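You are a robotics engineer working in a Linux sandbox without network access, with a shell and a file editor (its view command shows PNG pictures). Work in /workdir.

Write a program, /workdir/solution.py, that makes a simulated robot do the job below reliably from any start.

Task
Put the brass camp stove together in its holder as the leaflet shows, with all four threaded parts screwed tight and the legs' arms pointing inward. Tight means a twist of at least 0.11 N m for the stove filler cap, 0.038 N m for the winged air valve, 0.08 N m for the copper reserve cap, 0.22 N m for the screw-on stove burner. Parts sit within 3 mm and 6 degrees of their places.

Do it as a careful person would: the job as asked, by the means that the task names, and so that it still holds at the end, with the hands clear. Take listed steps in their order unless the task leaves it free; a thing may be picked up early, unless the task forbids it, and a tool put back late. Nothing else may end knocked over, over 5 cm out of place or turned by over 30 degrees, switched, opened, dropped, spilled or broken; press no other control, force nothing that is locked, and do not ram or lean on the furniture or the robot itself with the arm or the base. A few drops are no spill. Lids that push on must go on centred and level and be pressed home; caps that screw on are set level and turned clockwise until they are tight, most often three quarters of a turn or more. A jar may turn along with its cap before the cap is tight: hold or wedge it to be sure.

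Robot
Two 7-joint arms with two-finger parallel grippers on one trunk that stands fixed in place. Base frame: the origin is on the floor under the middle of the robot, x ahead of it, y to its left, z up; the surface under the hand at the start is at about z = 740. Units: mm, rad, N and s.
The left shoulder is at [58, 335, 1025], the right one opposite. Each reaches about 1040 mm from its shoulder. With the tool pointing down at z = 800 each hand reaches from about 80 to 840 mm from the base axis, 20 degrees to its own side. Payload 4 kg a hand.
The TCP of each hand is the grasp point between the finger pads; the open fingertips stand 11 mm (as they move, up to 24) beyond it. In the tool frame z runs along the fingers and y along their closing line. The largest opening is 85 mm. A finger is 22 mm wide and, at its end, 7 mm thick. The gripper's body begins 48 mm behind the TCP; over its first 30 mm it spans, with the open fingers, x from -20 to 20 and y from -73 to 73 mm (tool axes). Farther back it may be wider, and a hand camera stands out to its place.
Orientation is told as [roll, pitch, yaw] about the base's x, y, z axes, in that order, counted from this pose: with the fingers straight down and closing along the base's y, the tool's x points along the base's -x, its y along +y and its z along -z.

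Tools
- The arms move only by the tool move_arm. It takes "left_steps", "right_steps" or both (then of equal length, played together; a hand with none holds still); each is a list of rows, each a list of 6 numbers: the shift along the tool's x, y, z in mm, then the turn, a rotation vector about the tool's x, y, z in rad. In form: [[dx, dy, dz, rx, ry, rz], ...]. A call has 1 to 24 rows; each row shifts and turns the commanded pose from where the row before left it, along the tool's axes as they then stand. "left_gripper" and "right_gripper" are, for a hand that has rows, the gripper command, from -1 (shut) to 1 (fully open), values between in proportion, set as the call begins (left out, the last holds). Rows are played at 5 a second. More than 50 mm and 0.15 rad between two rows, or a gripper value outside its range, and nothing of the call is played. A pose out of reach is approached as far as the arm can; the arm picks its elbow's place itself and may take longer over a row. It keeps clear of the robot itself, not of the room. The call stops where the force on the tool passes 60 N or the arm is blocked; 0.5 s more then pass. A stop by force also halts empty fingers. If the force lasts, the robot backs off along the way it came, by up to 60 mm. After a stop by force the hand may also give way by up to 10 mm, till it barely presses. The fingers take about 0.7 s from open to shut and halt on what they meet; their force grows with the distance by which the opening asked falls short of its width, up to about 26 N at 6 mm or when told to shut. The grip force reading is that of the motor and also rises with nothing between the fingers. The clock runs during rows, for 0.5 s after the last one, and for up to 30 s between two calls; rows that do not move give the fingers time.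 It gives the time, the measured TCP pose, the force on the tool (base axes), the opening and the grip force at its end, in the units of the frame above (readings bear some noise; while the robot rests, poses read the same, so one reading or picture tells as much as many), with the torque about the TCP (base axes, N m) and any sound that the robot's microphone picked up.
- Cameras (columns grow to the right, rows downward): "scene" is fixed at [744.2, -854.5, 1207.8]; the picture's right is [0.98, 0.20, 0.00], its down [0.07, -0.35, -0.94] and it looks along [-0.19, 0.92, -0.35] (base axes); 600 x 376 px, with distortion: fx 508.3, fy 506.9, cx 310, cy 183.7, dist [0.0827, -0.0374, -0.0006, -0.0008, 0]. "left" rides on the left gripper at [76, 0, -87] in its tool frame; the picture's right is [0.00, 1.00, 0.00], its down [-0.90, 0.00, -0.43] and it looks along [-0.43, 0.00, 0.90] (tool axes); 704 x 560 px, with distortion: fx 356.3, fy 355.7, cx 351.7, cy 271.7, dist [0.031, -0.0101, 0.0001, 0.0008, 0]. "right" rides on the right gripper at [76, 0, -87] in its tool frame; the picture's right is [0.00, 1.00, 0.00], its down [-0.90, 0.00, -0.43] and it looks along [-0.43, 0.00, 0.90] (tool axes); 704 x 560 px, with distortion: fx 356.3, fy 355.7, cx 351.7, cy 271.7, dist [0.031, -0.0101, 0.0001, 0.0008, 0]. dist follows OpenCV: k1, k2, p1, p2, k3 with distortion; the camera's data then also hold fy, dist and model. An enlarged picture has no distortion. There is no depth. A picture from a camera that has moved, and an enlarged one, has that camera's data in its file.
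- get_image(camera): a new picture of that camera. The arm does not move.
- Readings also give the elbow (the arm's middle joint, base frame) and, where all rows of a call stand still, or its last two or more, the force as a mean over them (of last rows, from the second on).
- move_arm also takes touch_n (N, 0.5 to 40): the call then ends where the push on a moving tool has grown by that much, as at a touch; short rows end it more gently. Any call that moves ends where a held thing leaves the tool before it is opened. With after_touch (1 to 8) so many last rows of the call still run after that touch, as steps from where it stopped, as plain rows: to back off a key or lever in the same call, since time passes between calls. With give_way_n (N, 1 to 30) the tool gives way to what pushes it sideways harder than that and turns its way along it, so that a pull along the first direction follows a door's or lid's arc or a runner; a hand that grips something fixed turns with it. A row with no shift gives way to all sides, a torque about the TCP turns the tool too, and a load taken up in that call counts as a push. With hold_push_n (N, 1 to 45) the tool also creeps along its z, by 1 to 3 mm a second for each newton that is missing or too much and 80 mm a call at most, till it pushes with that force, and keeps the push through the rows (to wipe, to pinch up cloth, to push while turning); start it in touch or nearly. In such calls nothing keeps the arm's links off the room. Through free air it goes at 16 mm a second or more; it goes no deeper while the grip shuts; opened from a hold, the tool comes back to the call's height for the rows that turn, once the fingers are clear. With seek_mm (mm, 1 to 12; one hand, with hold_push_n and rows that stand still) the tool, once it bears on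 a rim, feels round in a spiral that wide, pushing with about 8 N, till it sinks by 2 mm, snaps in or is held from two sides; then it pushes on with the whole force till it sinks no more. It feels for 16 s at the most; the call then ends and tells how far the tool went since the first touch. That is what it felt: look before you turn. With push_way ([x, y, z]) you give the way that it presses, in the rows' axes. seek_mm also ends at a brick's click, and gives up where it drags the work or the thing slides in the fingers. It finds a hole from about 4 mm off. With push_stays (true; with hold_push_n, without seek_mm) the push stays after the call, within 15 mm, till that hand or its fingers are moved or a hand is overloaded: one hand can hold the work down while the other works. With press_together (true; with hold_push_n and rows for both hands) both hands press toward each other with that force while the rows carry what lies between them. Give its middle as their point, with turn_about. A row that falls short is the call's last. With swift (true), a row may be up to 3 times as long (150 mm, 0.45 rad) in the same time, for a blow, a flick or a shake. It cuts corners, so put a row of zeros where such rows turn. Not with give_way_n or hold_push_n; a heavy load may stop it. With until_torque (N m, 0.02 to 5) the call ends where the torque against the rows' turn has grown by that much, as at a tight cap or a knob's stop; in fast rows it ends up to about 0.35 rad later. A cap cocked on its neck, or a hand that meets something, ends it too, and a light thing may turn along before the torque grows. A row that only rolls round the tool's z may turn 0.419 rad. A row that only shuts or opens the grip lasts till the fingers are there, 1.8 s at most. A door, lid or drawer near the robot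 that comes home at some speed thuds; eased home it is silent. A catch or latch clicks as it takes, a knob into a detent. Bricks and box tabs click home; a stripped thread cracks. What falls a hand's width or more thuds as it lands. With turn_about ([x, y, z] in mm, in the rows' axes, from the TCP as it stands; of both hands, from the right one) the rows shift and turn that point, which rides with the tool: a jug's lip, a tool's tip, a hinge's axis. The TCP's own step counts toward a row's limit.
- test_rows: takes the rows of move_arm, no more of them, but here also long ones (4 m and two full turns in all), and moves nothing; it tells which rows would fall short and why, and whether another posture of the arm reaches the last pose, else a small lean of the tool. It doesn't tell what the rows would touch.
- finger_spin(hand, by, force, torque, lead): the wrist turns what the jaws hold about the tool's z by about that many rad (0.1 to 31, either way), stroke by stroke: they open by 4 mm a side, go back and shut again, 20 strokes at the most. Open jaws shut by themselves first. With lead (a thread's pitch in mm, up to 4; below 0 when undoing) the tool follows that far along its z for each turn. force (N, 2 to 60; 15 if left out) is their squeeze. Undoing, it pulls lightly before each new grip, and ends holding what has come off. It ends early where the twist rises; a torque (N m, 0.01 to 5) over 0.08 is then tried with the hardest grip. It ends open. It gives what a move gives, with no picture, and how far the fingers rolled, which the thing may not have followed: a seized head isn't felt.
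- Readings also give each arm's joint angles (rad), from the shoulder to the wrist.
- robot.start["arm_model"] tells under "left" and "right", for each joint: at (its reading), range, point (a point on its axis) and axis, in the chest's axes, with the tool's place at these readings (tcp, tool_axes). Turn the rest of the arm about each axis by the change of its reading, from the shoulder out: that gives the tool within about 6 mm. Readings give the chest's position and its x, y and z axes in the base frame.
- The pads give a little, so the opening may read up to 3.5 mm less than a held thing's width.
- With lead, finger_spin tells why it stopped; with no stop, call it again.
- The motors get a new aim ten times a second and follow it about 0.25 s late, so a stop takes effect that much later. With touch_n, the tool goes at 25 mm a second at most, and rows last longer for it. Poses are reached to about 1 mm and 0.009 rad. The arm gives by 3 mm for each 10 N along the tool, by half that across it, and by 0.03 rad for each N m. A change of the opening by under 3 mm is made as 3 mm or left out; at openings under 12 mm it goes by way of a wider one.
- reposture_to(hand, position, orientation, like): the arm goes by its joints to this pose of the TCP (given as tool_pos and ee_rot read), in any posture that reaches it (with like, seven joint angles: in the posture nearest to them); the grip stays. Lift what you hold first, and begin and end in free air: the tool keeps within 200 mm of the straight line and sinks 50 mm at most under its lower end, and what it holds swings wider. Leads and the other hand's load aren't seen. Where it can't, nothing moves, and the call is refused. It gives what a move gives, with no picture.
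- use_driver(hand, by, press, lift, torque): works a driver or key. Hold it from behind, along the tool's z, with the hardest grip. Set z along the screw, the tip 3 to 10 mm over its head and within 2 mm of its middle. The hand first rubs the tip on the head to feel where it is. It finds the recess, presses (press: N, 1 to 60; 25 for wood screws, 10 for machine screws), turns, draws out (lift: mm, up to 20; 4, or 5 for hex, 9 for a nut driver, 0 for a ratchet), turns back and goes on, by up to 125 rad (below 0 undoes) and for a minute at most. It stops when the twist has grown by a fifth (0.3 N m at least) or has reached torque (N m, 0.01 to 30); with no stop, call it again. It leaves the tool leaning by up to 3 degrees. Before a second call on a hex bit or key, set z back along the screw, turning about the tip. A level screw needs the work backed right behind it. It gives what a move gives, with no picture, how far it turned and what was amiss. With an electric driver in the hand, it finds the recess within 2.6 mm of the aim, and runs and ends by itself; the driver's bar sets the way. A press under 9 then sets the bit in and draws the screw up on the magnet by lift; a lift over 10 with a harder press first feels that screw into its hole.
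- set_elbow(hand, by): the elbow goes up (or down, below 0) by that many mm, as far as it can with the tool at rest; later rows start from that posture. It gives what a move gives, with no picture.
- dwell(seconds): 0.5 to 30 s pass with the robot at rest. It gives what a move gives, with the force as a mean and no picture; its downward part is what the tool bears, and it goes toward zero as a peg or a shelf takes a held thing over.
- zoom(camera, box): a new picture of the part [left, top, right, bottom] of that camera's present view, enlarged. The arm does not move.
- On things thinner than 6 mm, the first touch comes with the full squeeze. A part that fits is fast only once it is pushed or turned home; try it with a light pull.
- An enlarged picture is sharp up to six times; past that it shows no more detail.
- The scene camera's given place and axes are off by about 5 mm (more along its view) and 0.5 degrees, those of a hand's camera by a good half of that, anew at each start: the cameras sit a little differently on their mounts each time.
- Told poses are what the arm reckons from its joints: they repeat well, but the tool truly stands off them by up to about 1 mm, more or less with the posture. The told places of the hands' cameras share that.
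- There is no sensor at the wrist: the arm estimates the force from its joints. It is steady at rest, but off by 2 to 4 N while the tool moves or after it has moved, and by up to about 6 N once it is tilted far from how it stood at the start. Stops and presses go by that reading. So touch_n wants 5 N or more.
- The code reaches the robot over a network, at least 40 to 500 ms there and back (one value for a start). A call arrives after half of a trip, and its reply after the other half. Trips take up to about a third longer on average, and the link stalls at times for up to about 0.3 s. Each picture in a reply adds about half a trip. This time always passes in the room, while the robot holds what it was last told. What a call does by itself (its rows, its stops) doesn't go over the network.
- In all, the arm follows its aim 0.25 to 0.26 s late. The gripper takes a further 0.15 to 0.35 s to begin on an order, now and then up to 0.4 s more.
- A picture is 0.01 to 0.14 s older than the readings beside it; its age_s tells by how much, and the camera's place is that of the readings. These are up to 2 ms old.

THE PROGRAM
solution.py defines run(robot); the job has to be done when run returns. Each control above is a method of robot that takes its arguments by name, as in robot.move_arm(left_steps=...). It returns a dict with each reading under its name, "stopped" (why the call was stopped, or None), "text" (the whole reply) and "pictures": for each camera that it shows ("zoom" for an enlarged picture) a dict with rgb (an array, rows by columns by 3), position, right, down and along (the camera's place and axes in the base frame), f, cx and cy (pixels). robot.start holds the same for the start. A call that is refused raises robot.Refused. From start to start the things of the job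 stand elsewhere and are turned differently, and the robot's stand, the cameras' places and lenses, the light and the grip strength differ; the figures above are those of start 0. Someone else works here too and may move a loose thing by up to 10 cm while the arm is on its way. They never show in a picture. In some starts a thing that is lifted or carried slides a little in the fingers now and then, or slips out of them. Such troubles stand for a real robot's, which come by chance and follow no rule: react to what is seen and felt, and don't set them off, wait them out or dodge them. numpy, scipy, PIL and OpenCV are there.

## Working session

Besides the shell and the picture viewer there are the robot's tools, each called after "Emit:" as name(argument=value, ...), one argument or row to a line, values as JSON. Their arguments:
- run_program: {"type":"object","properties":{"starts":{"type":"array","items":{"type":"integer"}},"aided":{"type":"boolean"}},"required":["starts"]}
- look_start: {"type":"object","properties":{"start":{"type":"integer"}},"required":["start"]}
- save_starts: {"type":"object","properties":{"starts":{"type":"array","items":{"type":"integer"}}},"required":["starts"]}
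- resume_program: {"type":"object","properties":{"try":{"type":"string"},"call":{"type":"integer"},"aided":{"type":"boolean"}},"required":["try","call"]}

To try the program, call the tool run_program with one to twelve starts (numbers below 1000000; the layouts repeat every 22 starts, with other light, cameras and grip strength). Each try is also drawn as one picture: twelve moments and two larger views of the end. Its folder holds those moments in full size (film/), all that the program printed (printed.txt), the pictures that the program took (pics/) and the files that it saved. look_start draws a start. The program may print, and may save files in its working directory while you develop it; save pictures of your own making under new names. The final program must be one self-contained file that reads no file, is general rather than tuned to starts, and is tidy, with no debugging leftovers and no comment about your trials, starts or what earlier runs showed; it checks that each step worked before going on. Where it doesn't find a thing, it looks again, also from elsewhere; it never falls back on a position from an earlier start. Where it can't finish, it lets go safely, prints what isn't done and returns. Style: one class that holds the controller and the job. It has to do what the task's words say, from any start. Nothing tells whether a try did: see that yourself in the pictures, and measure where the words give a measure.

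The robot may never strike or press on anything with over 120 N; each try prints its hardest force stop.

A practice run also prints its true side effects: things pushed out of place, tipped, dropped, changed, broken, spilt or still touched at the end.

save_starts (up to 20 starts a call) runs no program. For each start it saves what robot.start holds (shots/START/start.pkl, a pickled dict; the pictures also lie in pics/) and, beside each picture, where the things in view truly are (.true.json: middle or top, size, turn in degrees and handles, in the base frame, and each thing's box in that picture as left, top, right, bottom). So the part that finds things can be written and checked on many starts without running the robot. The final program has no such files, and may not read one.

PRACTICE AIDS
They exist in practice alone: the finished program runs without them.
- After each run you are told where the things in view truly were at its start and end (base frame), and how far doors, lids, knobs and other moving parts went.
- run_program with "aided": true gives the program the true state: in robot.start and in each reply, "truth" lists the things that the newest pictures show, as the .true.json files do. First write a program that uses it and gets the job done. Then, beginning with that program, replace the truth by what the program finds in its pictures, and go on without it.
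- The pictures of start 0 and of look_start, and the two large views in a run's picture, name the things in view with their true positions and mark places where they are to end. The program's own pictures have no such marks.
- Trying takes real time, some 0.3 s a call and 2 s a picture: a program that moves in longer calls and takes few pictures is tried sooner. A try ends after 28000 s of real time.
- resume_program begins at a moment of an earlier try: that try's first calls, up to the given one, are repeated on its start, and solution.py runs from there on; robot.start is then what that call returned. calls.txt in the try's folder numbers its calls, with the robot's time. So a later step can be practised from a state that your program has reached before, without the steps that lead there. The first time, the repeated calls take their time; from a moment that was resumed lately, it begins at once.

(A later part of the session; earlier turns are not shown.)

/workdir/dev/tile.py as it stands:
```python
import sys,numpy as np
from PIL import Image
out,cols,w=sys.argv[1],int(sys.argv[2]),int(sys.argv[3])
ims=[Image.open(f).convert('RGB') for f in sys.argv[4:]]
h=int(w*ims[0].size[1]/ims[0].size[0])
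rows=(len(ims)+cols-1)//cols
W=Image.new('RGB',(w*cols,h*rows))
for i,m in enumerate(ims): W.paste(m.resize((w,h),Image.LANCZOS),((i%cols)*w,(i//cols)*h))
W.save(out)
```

View /tmp/a.png

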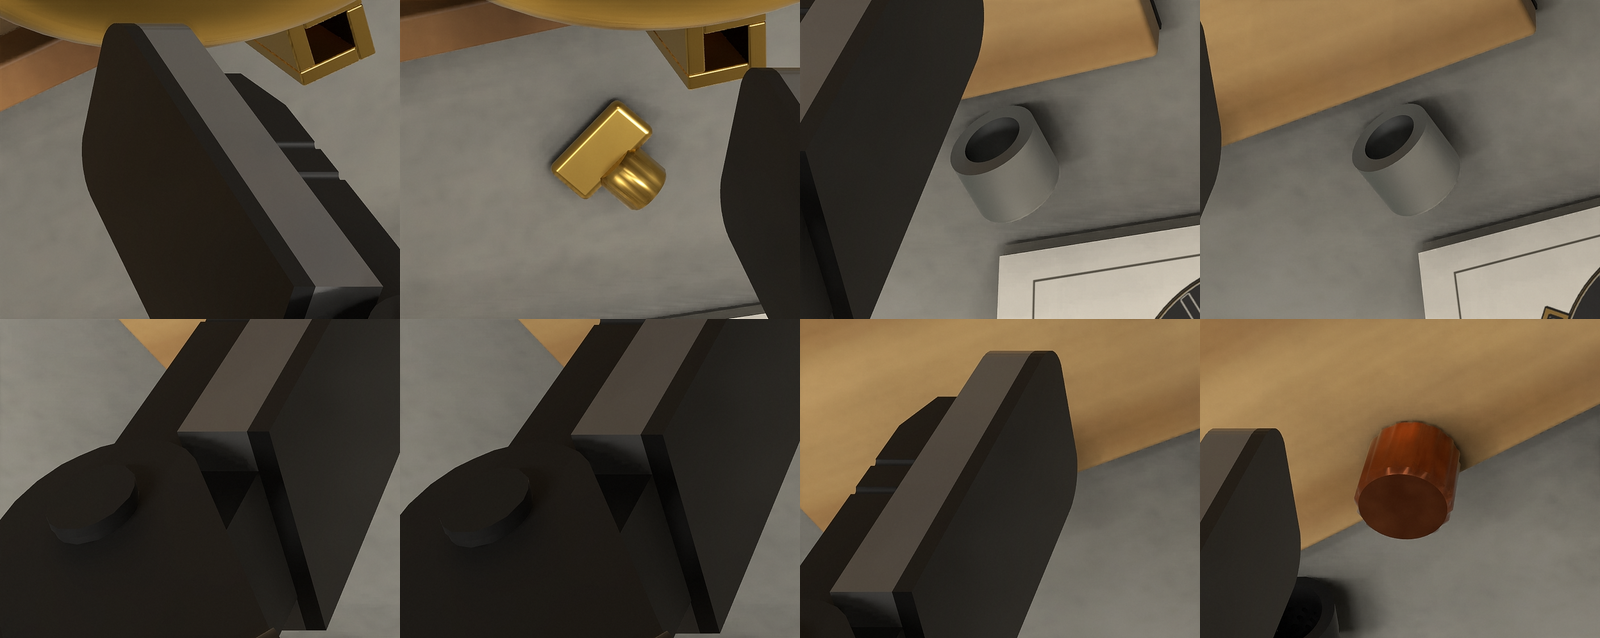

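View /tmp/b.png

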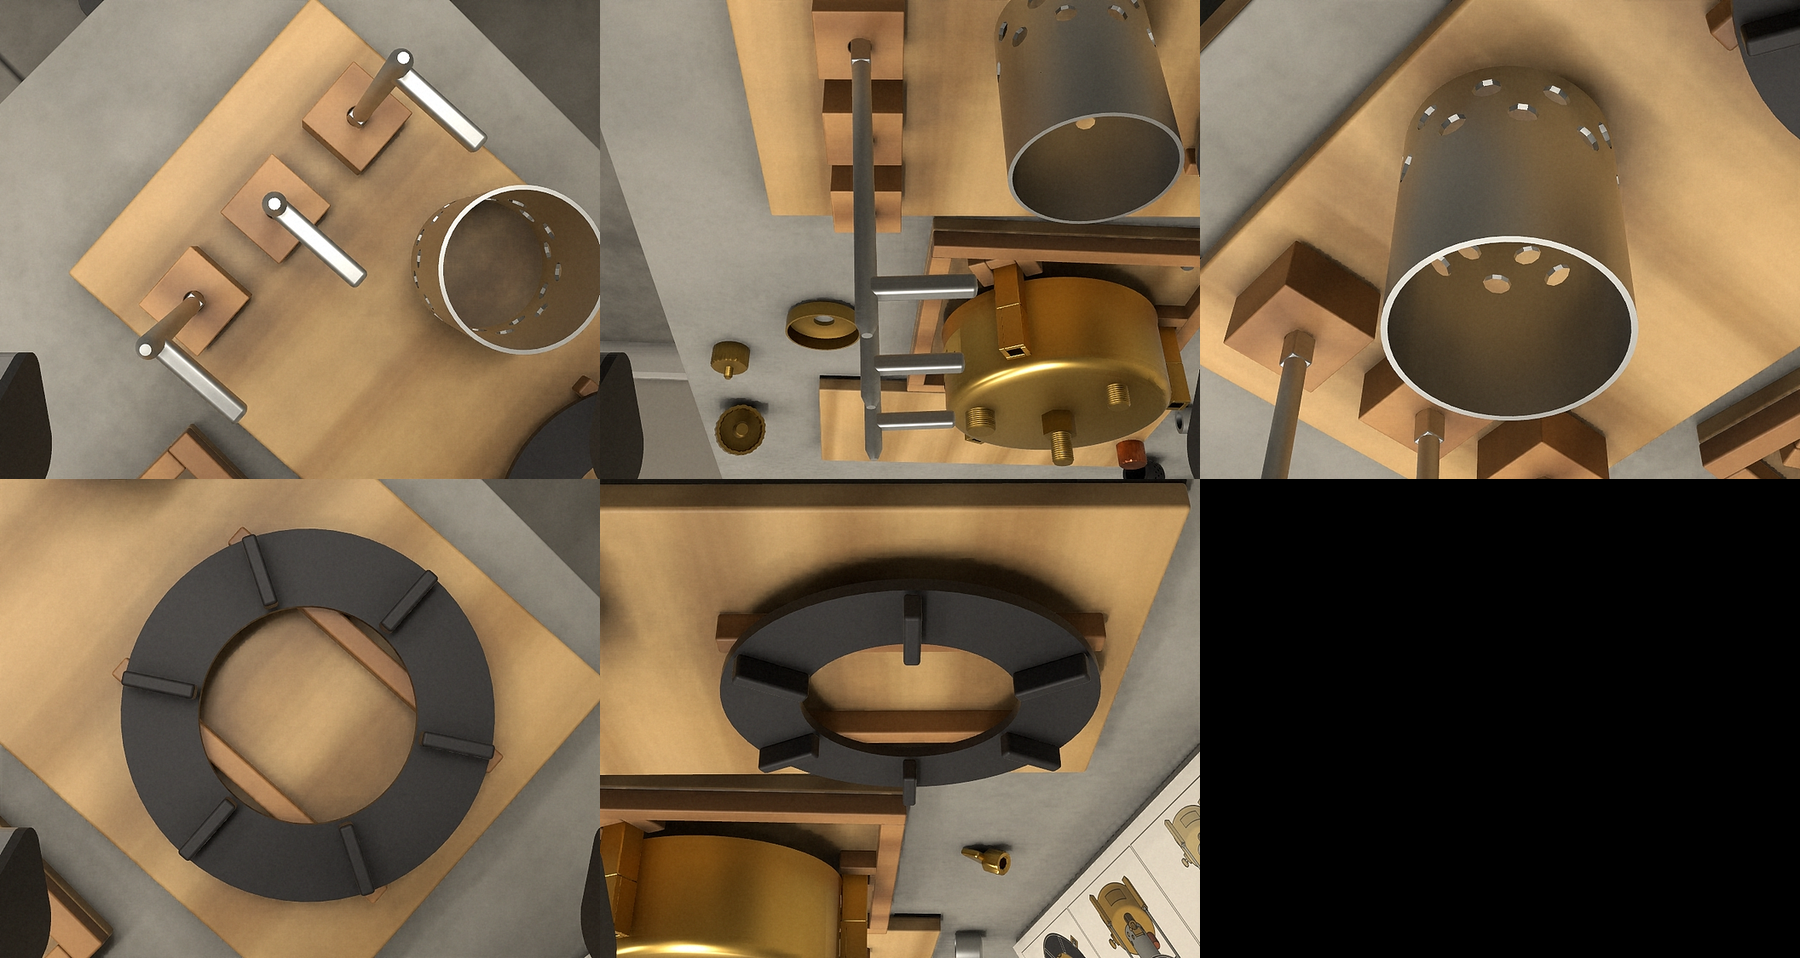

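```bash
cd /workdir; cat > /tmp/k.py <<'EOF'
import pickle,numpy as np
from scipy.spatial.transform import Rotation as Rot
np.set_printoptions(precision=3,suppress=True,linewidth=150)
for s in (0,7):
  st=pickle.load(open(f'shots/{s}/start.pkl','rb'))
  for h in ('left','right'):
    m=st['arm_model'][h]
    R=np.eye(3);t=np.zeros(3);P=[];A=[]
    for a,p,q in zip(m['axis'],m['point'],m['at']):
        a=np.array(a);a/=np.linalg.norm(a);p=np.array(p)
        P.append(R@p+t);A.append(R@a)
        r=Rot.from_rotvec(-a*q).as_matrix()
        t=R@(p-r@p)+t;R=R@r
    print(s,h,np.round(P,1).tolist(),np.round(A,2).tolist(),R@m['tcp']+t,np.round(R@np.array(m['tool_axes']).T,3).tolist())
EOF
python3 /tmp/k.py; head -5 runs/005_start0/calls.txt | cut -c1-300; ls -l --time-style=full-iso runs/005_start0/pics | sed -n '2p;$p'
```

```text
0 left [[60.0, 330.0, -128.4], [60.0, 335.3, -0.0], [60.0, 341.7, 210.4], [60.0, 335.4, 420.8], [60.0, 329.1, 629.2], [60.1, 328.9, 735.1], [60.1, 328.7, 902.5]] [[0.0, 0.0, -1.0], [0.0, 1.0, 0.0], [-0.0, 0.0, 1.0], [-0.0, 1.0, -0.0], [-0.0, 0.0, 1.0], [-0.0, 1.0, -0.0], [0.0, 0.0, 1.0]] [  60.178  328.783 1044.64 ] [[-1.0, 0.0, 0.0], [-0.0, -1.0, 0.0], [0.0, 0.0, 1.0]]
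0 right [[60.0, -330.0, -128.4], [60.0, -335.4, 0.0], [60.0, -341.7, 210.4], [60.0, -335.4, 420.7], [60.0, -329.0, 629.1], [60.0, -328.8, 735.0], [60.0, -328.7, 902.5]] [[0.0, 0.0, 1.0], [-0.0, 1.0, 0.0], [-0.0, -0.0, -1.0], [0.0, 1.0, 0.0], [-0.0, -0.0, -1.0], [-0.0, 1.0, 0.0], [-0.0, 0.0, -1.0]] [  59.928 -328.779 1044.549] [[-1.0, 0.0, 0.0], [-0.0, -1.0, -0.0], [0.0, -0.0, 1.0]]
7 left [[60.0, 330.0, -128.4], [60.0, 335.4, 0.0], [60.0, 341.7, 210.4], [59.9, 335.4, 420.7], [59.9, 328.9, 629.2], [59.9, 328.8, 735.1], [59.8, 328.6, 902.6]] [[0.0, 0.0, -1.0], [0.0, 1.0, 0.0], [-0.0, 0.0, 1.0], [0.0, 1.0, 0.0], [-0.0, -0.0, 1.0], [0.0, 1.0, 0.0], [-0.0, -0.0, 1.0]] [  59.889  328.658 1044.556] [[-1.0, -0.0, -0.0], [0.0, -1.0, -0.0], [-0.0, -0.0, 1.0]]
7 right [[60.0, -330.0, -128.4], [60.0, -335.4, 0.0], [60.0, -341.8, 210.4], [60.0, -335.4, 420.8], [60.0, -329.0, 629.3], [60.0, -328.9, 735.2], [60.0, -328.6, 902.6]] [[0.0, 0.0, 1.0], [0.0, 1.0, 0.0], [0.0, 0.0, -1.0], [-0.0, 1.0, -0.0], [-0.0, -0.0, -1.0], [-0.0, 1.0, -0.0], [-0.0, -0.0, -1.0]] [  60.091 -328.61  1044.692] [[-1.0, 0.0, 0.0], [-0.0, -1.0, 0.0], [0.0, 0.0, 1.0]]
1 1.6 s move_arm
2 4.3 s move_arm
3 4.4 s zoom
4 4.9 s zoom
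5 7.5 s move_arm
-rw-r--r-- 1 agent agent    271 1970-01-01 00:00:00.000000000 +0000 000_left.json
-rw-r--r-- 1 agent agent 575592 1970-01-01 00:00:00.000000000 +0000 069_zoom.png
```

```bash
cd /workdir; cat > dev/base1.py <<'EOF'
import numpy as np, pickle, time
from PIL import Image
from scipy.spatial.transform import Rotation as Rot
np.set_printoptions(precision=2,suppress=True,linewidth=160)
R0=np.diag([-1.,1,-1]); UP=np.array([0,0,1.])
CAM=np.array([76.,0,-87]); CAMR=np.array([[0,-.9026,-.4305],[1,0,0],[0,-.4305,.9026]])
SIDE={'left':1,'right':-1}
def unit(v): v=np.array(v,float); return v/np.linalg.norm(v,axis=-1,keepdims=True)
def rz(a): return Rot.from_rotvec([0,0,a]).as_matrix()
def ry(a): return Rot.from_rotvec([0,a,0]).as_matrix()
def att(yaw,pitch=0): return rz(np.radians(yaw))@ry(np.radians(pitch))@R0
def ik(h,p,R,sw=.35):
    s=SIDE[h]; S=np.array([60,330*s,1024.7]); W=p-309.5*R[:,2]; d=np.linalg.norm(W-S); a,b=420.8,314.3
    if d>733 or d<260: return None
    n=(W-S)/d; e0=unit(UP-n*n[2]); e=e0*np.cos(sw)+np.cross(e0,n)*s*np.sin(sw)
    c=(a*a+d*d-b*b)/(2*a*d); u=c*n+np.sqrt(1-c*c)*e; f=(W-S-a*u)/b; y=np.cross(e,n)
    a1,q2,a3=Rot.from_matrix(np.c_[np.cross(y,u),y,u]).as_euler('ZYZ')
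    a5,q6,a7=Rot.from_matrix(np.c_[np.cross(y,f),y,f].T@R@np.diag([-1,-1,1])).as_euler('ZYZ')
    return np.array([-s*a1,q2,s*a3,np.arccos(u@f),s*a5,q6,s*a7])
class B:
    def __init__(s,robot): s.r=robot; s.last=robot.start; s.pics={}
    def pose(s,h):
        return np.array(s.last[h+'_tool_pos']), Rot.from_euler('xyz',s.last[h+'_ee_rot']).as_matrix()@R0
    def swivel(s,h):
        p,R=s.pose(h); S=np.array([60,330*SIDE[h],1024.7]); n=unit(p-309.5*R[:,2]-S); e0=unit(UP-n*n[2]); E=np.array(s.last[h+'_elbow'])-S
        return np.arctan2(E@np.cross(e0,n)*SIDE[h],E@e0)
    def rows(s,h,p,R,step=45):
        p0,Ra=s.pose(h); p=np.array(p,float)
        rv=Rot.from_matrix(Ra.T@R).as_rotvec()
        n=int(max(1,np.ceil(np.linalg.norm(p-p0)/step),np.ceil(np.linalg.norm(rv)/.14)))
        rows=[];Rc=Ra
        for i in range(n):
            rows.append([*(Rc.T@(p-p0)/n),*(rv/n)]); Rc=Rc@Rot.from_rotvec(rv/n).as_matrix()
        return [[float(x) for x in r] for r in rows]
    def rep(s,tag,h,p,R):
        q,Q=s.pose(h)
        print(tag,h[0],'t',s.last['t'],np.round(p),'err',np.round(q-p,1),np.round(Rot.from_matrix(R.T@Q).as_rotvec()*57.3,1),'sw',round(s.swivel(h),2),'q',np.array(s.last[h+'_joint angles']),s.last['stopped'] or '')
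    def go(s,h,p,R,step=45,**kw):
        rows=s.rows(h,p,R,step)
        for i in range(0,len(rows),24):
            s.last=s.r.move_arm(**{h+'_steps':rows[i:i+24]},**kw)
        s.rep('go',h,p,R)
    def jump(s,h,p,R,sw=.35):
        p=np.array(p,float); q=ik(h,p,R,sw)
        if q is None: print('no ik',p); return False
        try: s.last=s.r.reposture_to(hand=h,position=p.tolist(),orientation=Rot.from_matrix(R@R0).as_euler('xyz').tolist(),like=q.tolist())
        except s.r.Refused as e: print('refused',e,q); return False
        s.rep('jump',h,p,R); return True
    def aim(s,target,R,dist):
        return np.array(target)-R@CAMR[:,2]*dist-R@CAM
    def shot(s,h,name,target=None,half=None):
        if target is None: p=s.r.get_image(camera=h)['pictures'][h]
        else:
            q,R=s.pose(h); c=CAMR.T@(R.T@(np.array(target)-q)-CAM)
            u=351.7+356.3*c[0]/c[2]; v=271.7+356.3*c[1]/c[2]; w=356.3*half/c[2]
            p=s.r.zoom(camera=h,box=[int(max(0,u-w*1.257)),int(max(0,v-w)),int(min(704,u+w*1.257)),int(min(560,v+w))])['pictures']['zoom']
        p=dict(p,hand=h,tool=s.pose(h))
        Image.fromarray(p['rgb']).save(name+'.png'); pickle.dump(p,open(name+'.pkl','wb'))
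        return p
EOF
cat dev/base1.py - > solution.py <<'EOF'
def run(robot):
    b=B(robot)
    T={t['name']:np.array(t['centre']) for t in robot.start['truth']}
    for h in SIDE: print(h,b.swivel(h),ik(h,*b.pose(h),b.swivel(h)),robot.start[h+'_joint angles'])
    body=T['brass stove body']+(0,0,10)
    b.go('left',(330,560,1100),R0)
    for h in ('right','left'):
        s=SIDE[h]
        views=[(0,0),(-40,0),(0,-25),(45,-15),(90,0),(135,10),(180,10),(225,10),(270,0)]
        for i,(yaw,pitch) in enumerate(views):
            R=att(yaw*s,pitch)
            p=b.aim(body,R,270)
            if b.jump(h,p,R):
                b.shot(h,f'{h}{i}w'); b.shot(h,f'{h}{i}z',body,85)
        b.jump(h,(330,560*s,1100),R0)
    # the right hand seen by the left camera
    b.jump('right',(450,-150,1050),att(0))
    R=att(-90,-60); tg=np.array([420,-150,1130])
    if b.jump('left',b.aim(tg,R,400),R): b.shot('left','grip_a',tg,130)
    b.jump('right',(450,-150,1050),att(-90)); b.shot('left','grip_b',tg+(30,0,0),130)
    b.go('right',(450,-150,1050),att(-90),right_gripper=-1); b.last=robot.dwell(seconds=1); b.shot('left','grip_c',tg+(30,0,0),130); b.shot('right','grip_shut')
    print(b.last['text'])
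EOF
```

```text
(no output)
```

Emit:
run_program(
  starts=[0],
  aided=true,
)

```text
start 0: the program ran to its end; ended at 143 s after 66 calls; force stops 0; side effects: none; picture: runs/006_start0/film.png
truly, at the start (base frame, mm): spirit cup middle [523.0, -96.0, 746.0], turned -8.0 degrees; inner flame cap middle [821.0, 16.0, 750.0], turned -40.0 degrees; black outer flame cap middle [906.0, -68.0, 755.0], turned -75.0 degrees; stove windshield middle [414.0, 151.0, 787.0], turned -41.0 degrees; stove leg middle [364.0, 110.0, 820.0], turned -131.0 degrees; stove leg middle [402.0, 77.0, 820.0], turned -131.0 degrees; stove leg middle [439.0, 44.0, 820.0], turned -131.0 degrees; iron pot ring middle [526.0, 218.0, 768.0], turned -41.0 degrees; stove filler cap middle [513.0, -177.0, 751.0], turned -140.0 degrees; winged air valve middle [703.0, 121.0, 746.0], turned -3.0 degrees; copper reserve cap middle [831.0, -43.0, 761.0], turned 127.0 degrees; screw-on stove burner middle [587.0, -255.0, 758.0], turned -78.0 degrees; stove frame board middle [467.0, 150.0, 756.0], turned -41.0 degrees; brass stove body middle [610.0, 22.0, 796.0], turned -45.0 degrees; stove leaflet middle [794.0, 253.0, 873.0], turned -50.0 degrees; stove burner board middle [731.0, -118.0, 751.0], turned -45.0 degrees
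truly, at the end (base frame, mm): spirit cup middle [523.0, -96.0, 746.0], turned -8.0 degrees; inner flame cap middle [821.0, 16.0, 750.0], turned -40.0 degrees; black outer flame cap middle [906.0, -68.0, 755.0], turned -75.0 degrees; stove windshield middle [414.0, 151.0, 787.0], turned -41.0 degrees; stove leg middle [364.0, 110.0, 820.0], turned -131.0 degrees; stove leg middle [402.0, 77.0, 820.0], turned -131.0 degrees; stove leg middle [439.0, 44.0, 820.0], turned -131.0 degrees; iron pot ring middle [526.0, 218.0, 768.0], turned -41.0 degrees; stove filler cap middle [513.0, -177.0, 751.0], turned -140.0 degrees; winged air valve middle [703.0, 121.0, 746.0], turned -3.0 degrees; copper reserve cap middle [831.0, -43.0, 761.0], turned 127.0 degrees; screw-on stove burner middle [587.0, -255.0, 758.0], turned -78.0 degrees; brass stove body middle [610.0, 22.0, 796.0], turned -45.0 degrees; stove burner board middle [731.0, -118.0, 751.0], turned -45.0 degrees; stove frame board middle [467.0, 150.0, 756.0], turned -41.0 degrees
truly, parts that move: door lever turns from 0 (shut) to 40 (open) degrees: -0 at the start, -0 to -0 on the way, -0 at the end
2. 963.] err [ 0.5 -0.1 -0. ] [-0.   0.1  0.2] sw 0.41 q [ 0.33  0.81 -0.49  0.99  0.35  1.42  2.4 ] 
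jump l t 67.6 [579.  48. 963.] err [ 0.1 -0.2  0.4] [-0.1 -0.   0.2] sw 0.22 q [ 0.38  0.76 -0.26  1.03  0.18  1.38 -3.04] 
jump l t 83.0 [507.  22. 931.] err [ 0.5 -0.4 -0.3] [ 0.1  0.2 -0.3] sw 0.38 q [ 0.33  0.56 -0.66  1.73  0.93  0.87  1.68] 
jump l t 86.6 [554. -34. 947.] err [-0.5 -0.1 -0.2] [ 0.2 -0.1 -0.1] sw 0.38 q [ 0.58  0.84 -0.45  1.    0.6   1.41  1.35] 
jump l t 89.8 [610. -18. 963.] err [0.1 0.5 0.1] [-0.  -0.2 -0.2] sw 0.39 q [ 0.45  0.96 -0.4   0.64  0.33  1.58  0.88] 
jump l t 94.1 [619.  13. 967.] err [-0.1  0.3 -0.2] [-0.1 -0.1  0. ] sw 0.39 q [ 0.28  0.79 -0.47  1.02  0.32  1.23  0.1 ] 
jump l t 98.3 [622.  22. 967.] err [ 0.4 -0.5 -0.5] [-0.1 -0.1  0.1] sw 0.4 q [ 0.34  0.8  -0.48  1.    0.46  1.28 -0.77] 
jump l t 102.3 [619.  31. 967.] err [ 0.2 -0.2  0.4] [-0.1  0.  -0.1] sw 0.38 q [ 0.41  0.86 -0.43  0.86  0.5   1.46 -1.54] 
jump l t 106.0 [610.  62. 963.] err [-0.2  0.3  0.3] [0.1 0.  0.1] sw 0.37 q [ 0.28  0.84 -0.43  0.91  0.31  1.45 -2.19] 
jump l t 112.6 [ 330.  560. 1100.] err [0.3 0.2 0.4] [0.1 0.  0.1] sw 0.32 q [-1.61  0.24 -1.13  1.55  0.22  1.49 -2.67] 
jump r t 128.1 [ 450. -150. 1050.] err [ 0.  -0.4  0.3] [-0.1  0.1 -0.2] sw 0.39 q [-0.13  0.41 -0.83  1.47  0.3   1.4   2.43] 
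jump l t 132.8 [ 420.  135. 1184.] err [ 0.  -0.2 -0.2] [-0.1  0.2 -0.3] sw 0.37 q [-1.01  0.32 -1.06  1.71 -0.79  1.33 -1.38] 
jump r t 138.6 [ 450. -150. 1050.] err [-0.4  0.2 -0.2] [0.2 0.  0.1] sw 0.36 q [-0.09  0.39 -0.77  1.47  0.27  1.39  0.88] 
go r t 140.5 [ 450 -150 1050] err [ 0.5 -0.3 -0.3] [-0.3  0.2  0.1] sw 0.35 q [-0.09  0.39 -0.77  1.48  0.27  1.38  0.88] 
t: 142.2
left_tool_pos: [420.1, 135.5, 1183.4]
left_ee_rot: [-0.009, -1.044, -1.559]
left_wrist_force: [-2.9, -2.5, -2.5]
left_mean force: [-2.83, -2.37, -2.47]
left_moment: [-0.1, 0.08, 0.23]
left_finger_gap: 85.3
left_grasp_force: 0.0
left_joint angles: [-1.012, 0.319, -1.061, 1.709, -0.794, 1.333, -1.377]
left_elbow: [120.1, 442.0, 1425.9]
right_tool_pos: [450.5, -150.3, 1049.7]
right_ee_rot: [0.005, 0.003, -1.573]
right_wrist_force: [1.4, 1.3, -0.4]
right_mean force: [1.4, 1.26, -0.36]
right_moment: [-0.27, 0.14, 0.08]
right_finger_gap: 0.0
right_grasp_force: 15.8
right_joint angles: [-0.094, 0.387, -0.766, 1.478, 0.271, 1.377, 0.883]
right_elbow: [213.0, -352.2, 1416.1]
chest position: [-0.0, -0.0, 1024.7]
chest axes: [[1.0, 0.0, 0.0], [0.0, 1.0, 0.0], [0.0, 0.0, 1.0]]
```

```bash
cd /workdir/runs/006_start0; head -16 printed.txt | cut -c1-200; python3 ../../dev/tile.py /tmp/a.png 2 704 grip_a.png grip_b.png grip_c.png grip_shut.png
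```

```text
left 0.6422375669517163 [-0.44  0.57 -1.15  1.5   0.53  1.41  2.41] [-0.405, 0.588, -1.103, 1.473, 0.527, 1.401, 2.424]
right 0.2727368682459011 [ 0.1   0.38 -0.62  1.43  0.22  1.4   2.42] [0.143, 0.386, -0.559, 1.419, 0.204, 1.393, 2.438]
go l t 2.6 [ 330  560 1100] err [-0.1  0.  -0.1] [ 0.1 -0.1  0. ] sw 1.12 q [-1.66  0.71 -1.84  1.55  0.7   1.76  3.03] 
jump r t 5.0 [570.  22. 963.] err [-0.2  0.  -0.5] [-0.1 -0.1 -0.1] sw 0.4 q [ 0.44  0.86 -0.44  0.87  0.33  1.47  2.37] 
jump r t 8.8 [579.  -4. 963.] err [-0.2  0.2 -0.4] [-0.   0.3  0.2] sw 0.51 q [ 0.34  0.87 -0.59  0.89  0.44  1.48  3.05] 
jump r t 14.5 [507.  22. 931.] err [-0.1 -0.2  0.4] [ 0.1  0.1 -0.4] sw 0.36 q [ 0.47  0.61 -0.58  1.61  0.88  0.92  1.7 ] 
jump r t 18.3 [554.  78. 947.] err [-0.4  0.2 -0.8] [ 0.1 -0.  -0.1] sw 0.41 q [ 0.66  0.93 -0.44  0.81  0.61  1.51  1.36] 
jump r t 21.5 [610.  62. 963.] err [ 0.5 -0.5  0.5] [-0.1 -0.2  0. ] sw 0.46 q [ 0.55  1.07 -0.41  0.4   0.36  1.7   0.87] 
jump r t 25.6 [619.  31. 967.] err [ 0.2 -0.1  0.8] [-0.1 -0.2 -0.1] sw 0.37 q [ 0.39  0.84 -0.42  0.9   0.3   1.28  0.07] 
jump r t 29.8 [622.  22. 967.] err [-0.3  0.2 -0.3] [ 0.2 -0.1  0.2] sw 0.37 q [ 0.45  0.85 -0.41  0.87  0.43  1.34 -0.79] 
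jump r t 33.7 [619.  13. 967.] err [ 0.  -0.  -0.2] [-0.2  0.  -0.2] sw 0.38 q [ 0.52  0.94 -0.39  0.68  0.48  1.55 -1.54] 
jump r t 37.5 [610. -18. 963.] err [-0.4  0.2 -0.1] [ 0.   0.1 -0.1] sw 0.34 q [ 0.39  0.89 -0.36  0.78  0.28  1.5  -2.21] 
jump r t 44.3 [ 330. -560. 1100.] err [-0.4  0.2 -0.1] [-0.2 -0.2 -0. ] sw 0.33 q [-1.62  0.24 -1.15  1.56  0.22  1.48 -2.68] 
jump l t 50.1 [570.  22. 963.] err [ 0.5 -0.1 -0. ] [-0.   0.1  0.2] sw 0.41 q [ 0.33  0.81 -0.49  0.99  0.35  1.42  2.4 ] 
jump l t 67.6 [579.  48. 963.] err [ 0.1 -0.2  0.4] [-0.1 -0.   0.2] sw 0.22 q [ 0.38  0.76 -0.26  1.03  0.18  1.38 -3.04] 
jump l t 83.0 [507.  22. 931.] err [ 0.5 -0.4 -0.3] [ 0.1  0.2 -0.3] sw 0.38 q [ 0.33  0.56 -0.66  1.73  0.93  0.87  1.68] 
```

View /tmp/a.png

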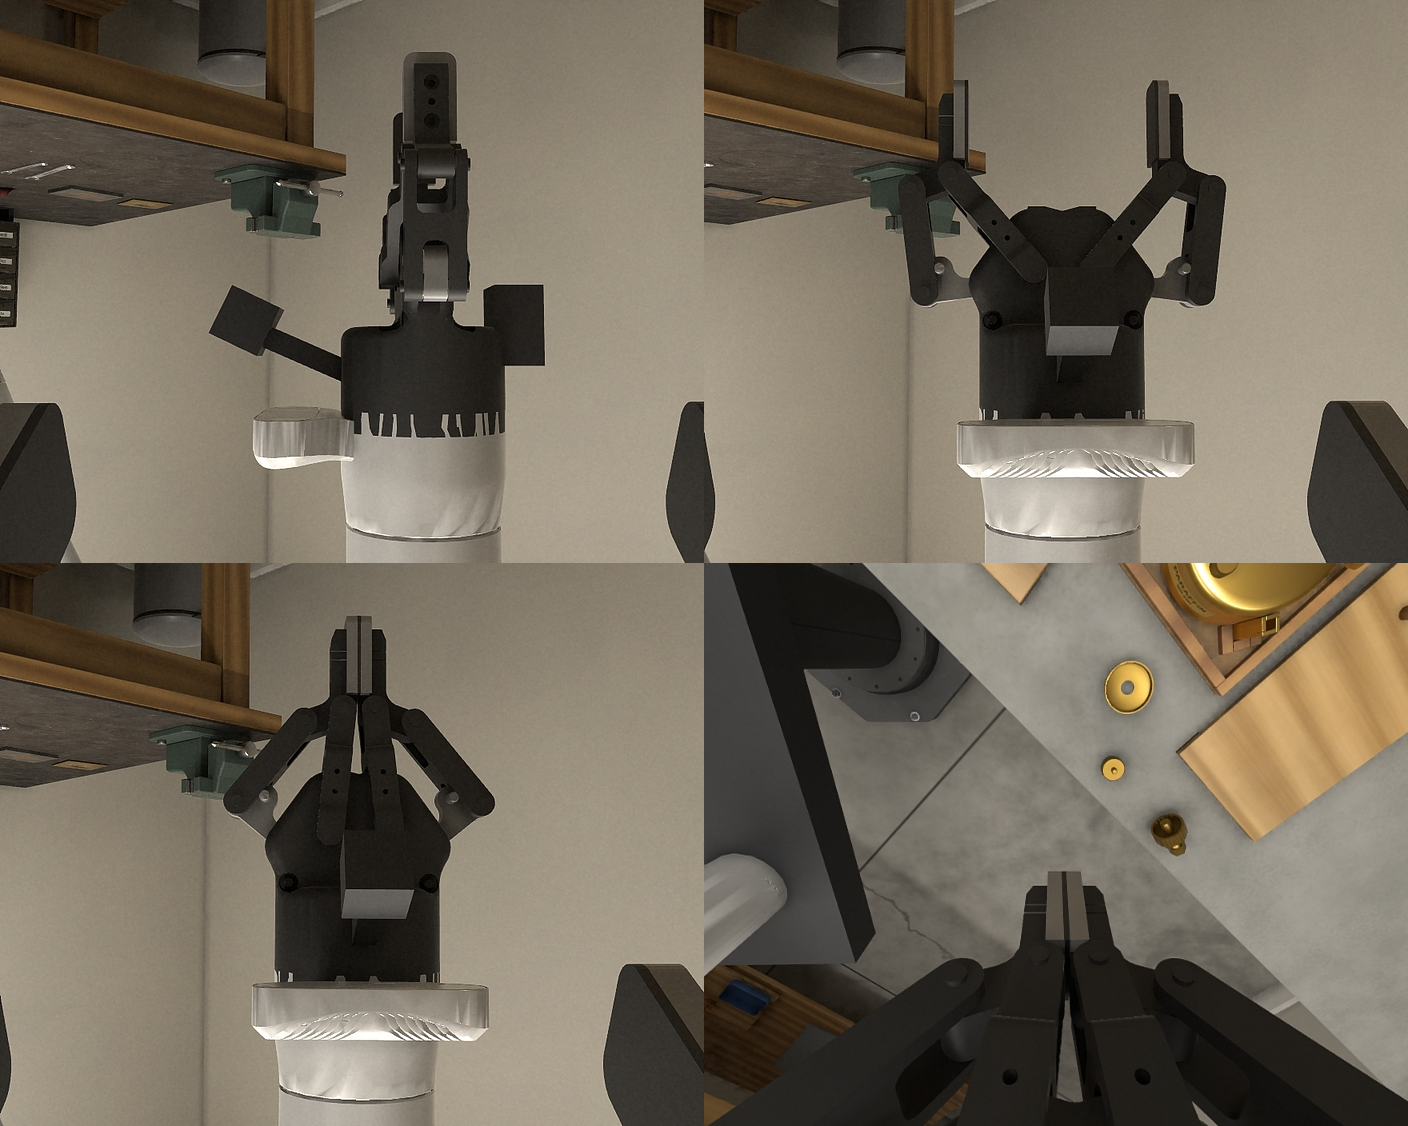

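```bash
cd /workdir; cat > dev/ba.py <<'EOF'
import pickle,numpy as np,cv2,sys,itertools
from scipy.optimize import least_squares
from scipy.spatial.transform import Rotation as Rot
np.set_printoptions(precision=3,suppress=True,linewidth=150)
def load(f): return pickle.load(open(f,'rb'))
def feats(p):
    g=cv2.cvtColor(p['rgb'],cv2.COLOR_RGB2GRAY)
    k,d=cv2.SIFT_create(contrastThreshold=.015).detectAndCompute(g,None)
    uv=np.array([x.pt for x in k])
    K=np.array([[p['f'],0,p['cx']],[0,p.get('fy',p['f']),p['cy']],[0,0,1]])
    n=cv2.undistortPoints(uv[:,None],K,np.array(p.get('dist',[0]*5),float))[:,0]
    return np.c_[n,np.ones(len(n))],d
def axes(p):
    C=np.c_[p['right'],p['down'],p['along']];u,_,v=np.linalg.svd(C);return u@v
for h in ('right','left'):
  for kind in ('w','z'):
    P=[load(f'runs/006_start0/{h}{i}{kind}.pkl') for i in range(9)]
    F=[feats(p) for p in P]; M=[]
    for i,j in itertools.combinations(range(9),2):
        m=cv2.BFMatcher().knnMatch(F[i][1],F[j][1],k=2)
        for a,b in m:
            if a.distance<.7*b.distance: M.append((i,j,*F[i][0][a.queryIdx],*F[j][0][a.trainIdx]))
    M=np.array(M);I=M[:,0].astype(int);J=M[:,1].astype(int)
    C=np.array([axes(p) for p in P]);O=np.array([p['position'] for p in P])
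    def res(x,full=False):
        Cc=C@Rot.from_rotvec(x[3:6]/1000).as_matrix();Oc=O+C@x[:3]
        s=np.array([1+x[6]/1000,1+x[6]/1000,1]) if len(x)>6 else 1
        a=np.einsum('nij,nj->ni',Cc[I],M[:,2:5]*s);b=np.einsum('nij,nj->ni',Cc[J],M[:,5:8]*s)
        n=np.cross(a,b);nn=np.linalg.norm(n,axis=1);d=Oc[J]-Oc[I]
        r=(n*d).sum(1)/nn
        t=(np.cross(d,b)*n).sum(1)/nn**2
        return (r,Oc[I]+a*t[:,None]) if full else r
    r,X=res(np.zeros(6),True); ok=(abs(r)<12)&(X[:,2]>700)&(X[:,2]<1020); M=M[ok];I=I[ok];J=J[ok]
    for n in (6,7):
        x=np.zeros(n)
        for fs in (3,1,.3): x=least_squares(res,x,loss='cauchy',f_scale=fs).x
        r,X=res(x,True)
        print(h,kind,len(M),x,'mad',np.median(abs(r)))
    z=X[(abs(r)<.4),2];H,e=np.histogram(z,np.arange(734,770,1));print(dict((int(a),int(b)) for a,b in zip(e,H) if b>10))
  print([ (p['tool'][1].T@(p['position']-p['tool'][0])).round(1).tolist() for p in P[:4]])
EOF
python3 dev/ba.py
```

```text
right w 1882 [ -0.288  -0.175 258.233 -58.034  17.056 -36.786] mad 0.2679571515096013
right w 1882 [  -0.25     0.171  269.137   -9.83    88.77  -306.011  899.238] mad 0.26621603285304585
{}
right z 212 [  -0.329   -0.008  270.585  169.553   33.266 -144.024] mad 0.18258552944764975
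right z 212 [   -5.896 -1241.942  4809.051   264.316    47.753  -364.227  -999.947] mad 0.11579370051593572
{}
[[76.6, -1.2, -87.4], [77.0, -0.3, -87.3], [76.0, -0.5, -87.0], [75.0, -0.5, -87.4]]
left w 1531 [  -0.018   -0.41   271.228  -88.554 -732.754 1565.032] mad 0.20711102561336467
left w 1531 [ 2.603e-01 -1.510e-01  2.704e+02  2.777e+02 -1.642e+02  1.047e+03  3.600e+11] mad 0.21528274714034046
{}
left z 266 [  0.041   1.878 265.785 145.075  72.357 700.492] mad 0.22871966480207415
left z 266 [  -0.499    2.754  260.384  209.975 -106.594 2245.34  -792.645] mad 0.2385507000750372
{}
[[76.4, -0.2, -87.1], [76.3, -0.2, -86.8], [76.2, 0.2, -87.0], [76.1, 0.4, -87.1]]
```

```bash
cd /workdir; python3 - <<'EOF'
s=open('dev/ba.py').read()
s=s.replace("        return (r,Oc[I]+a*t[:,None]) if full else r","        r=r*300/np.maximum(abs(t),1)\n        return (r,Oc[I]+a*t[:,None]) if full else r")
s=s.replace("SIFT_create(contrastThreshold=.015)","SIFT_create(contrastThreshold=.015,enable_precise_upscale=True)")
open('dev/ba.py','w').write(s)
EOF
python3 dev/ba.py
```

```text
right w 1590 [-3.12   0.655 25.486 -1.363  5.479 -1.239] mad 0.22204824660697536
right w 1590 [-3.063  0.507 28.288 -1.948  5.364 -0.877 -1.816] mad 0.22159633705081516
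{756: 22, 757: 20, 758: 15, 760: 25, 761: 13, 762: 21, 763: 11, 766: 13, 767: 15}
right z 214 [-2.865  1.554  4.863 -0.897  3.358 -0.219] mad 1.0495527241675147
right z 214 [     88.617   55605.884 -203964.743     260.038      67.899    -510.957   -1000.007] mad 0.00021191929953203874
{}
[[76.6, -1.2, -87.4], [77.0, -0.3, -87.3], [76.0, -0.5, -87.0], [75.0, -0.5, -87.4]]
left w 1250 [ -2.457   2.67  -31.98   -0.769   2.326   0.904] mad 0.23715164097207692
left w 1250 [ -2.478   2.739 -24.137  -0.326   2.55    0.652   1.58 ] mad 0.2389521322573374
{749: 11, 750: 22, 751: 21, 752: 20, 754: 11, 762: 19, 763: 24, 764: 21, 765: 16, 766: 19, 767: 17, 768: 12}
left z 220 [ -3.004   4.889 -69.015   3.889   2.501  -3.719] mad 0.8028438257241775
left z 220 [    -78.908   40363.917 -145420.522     267.894      43.528    -316.284   -1000.004] mad 0.00046556244899622376
{}
[[76.4, -0.2, -87.1], [76.3, -0.2, -86.8], [76.2, 0.2, -87.0], [76.1, 0.4, -87.1]]
```

```bash
cd /workdir; cat > dev/ortho.py <<'EOF'
import pickle,numpy as np,cv2
from scipy.spatial.transform import Rotation as Rot
def load(f): return pickle.load(open(f,'rb'))
def axes(p):
    C=np.c_[p['right'],p['down'],p['along']];u,_,v=np.linalg.svd(C);return u@v
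def proj(p,X):
    c=(X-p['position'])@axes(p); x=c[...,0]/c[...,2]; y=c[...,1]/c[...,2]
    k=p.get('dist',[0]*5); r=x*x+y*y; s=1+k[0]*r+k[1]*r*r
    return np.stack([p['f']*x*s+p['cx'],p.get('fy',p['f'])*y*s+p['cy']],-1)
def ortho(p,o,ex,ey,xr,yr,sc,grid=10):
    xs=np.arange(xr[0]*sc,xr[1]*sc)/sc; ys=np.arange(yr[1]*sc,yr[0]*sc,-1)/sc
    X=np.array(o,float)+xs[None,:,None]*np.array(ex)+ys[:,None,None]*np.array(ey)
    uv=proj(p,X).astype(np.float32); im=cv2.remap(p['rgb'],uv[...,0],uv[...,1],cv2.INTER_CUBIC)
    im=(255*(im/255.)**.7).astype(np.uint8)
    for gx in range(int(np.ceil(xr[0]/grid))*grid,int(xr[1]),grid):
        u=int((gx-xr[0])*sc); cv2.putText(im,str(gx),(u-8,10),0,.35,(0,255,255))
        for gy in range(int(np.ceil(yr[0]/grid))*grid,int(yr[1]),grid):
            v=int((yr[1]-gy)*sc); cv2.drawMarker(im,(u,v),(0,255,255),0,4); cv2.putText(im,str(gy),(0,v+3),0,.35,(0,255,255))
    return im
def save(f,im): cv2.imwrite(f,im[...,::-1])
EOF
cat > /tmp/o.py <<'EOF'
import sys; sys.path.insert(0,'/workdir/dev')
from ortho import *
ex=np.array([1,-1,0])/2**.5; ey=np.array([1,1,0])/2**.5
a=ortho(load('runs/006_start0/left5z.pkl'),(605,20,812),ex,ey,(-90,90),(-90,90),4.5)
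b=ortho(load('runs/005_start0/body_a.pkl'),(605,20,740),ex,(0,0,1),(-90,90),(-40,140),4.5)
save('/tmp/a.png',np.hstack([a,b]))
EOF
python3 /tmp/o.py
```

```text
(no output)
```

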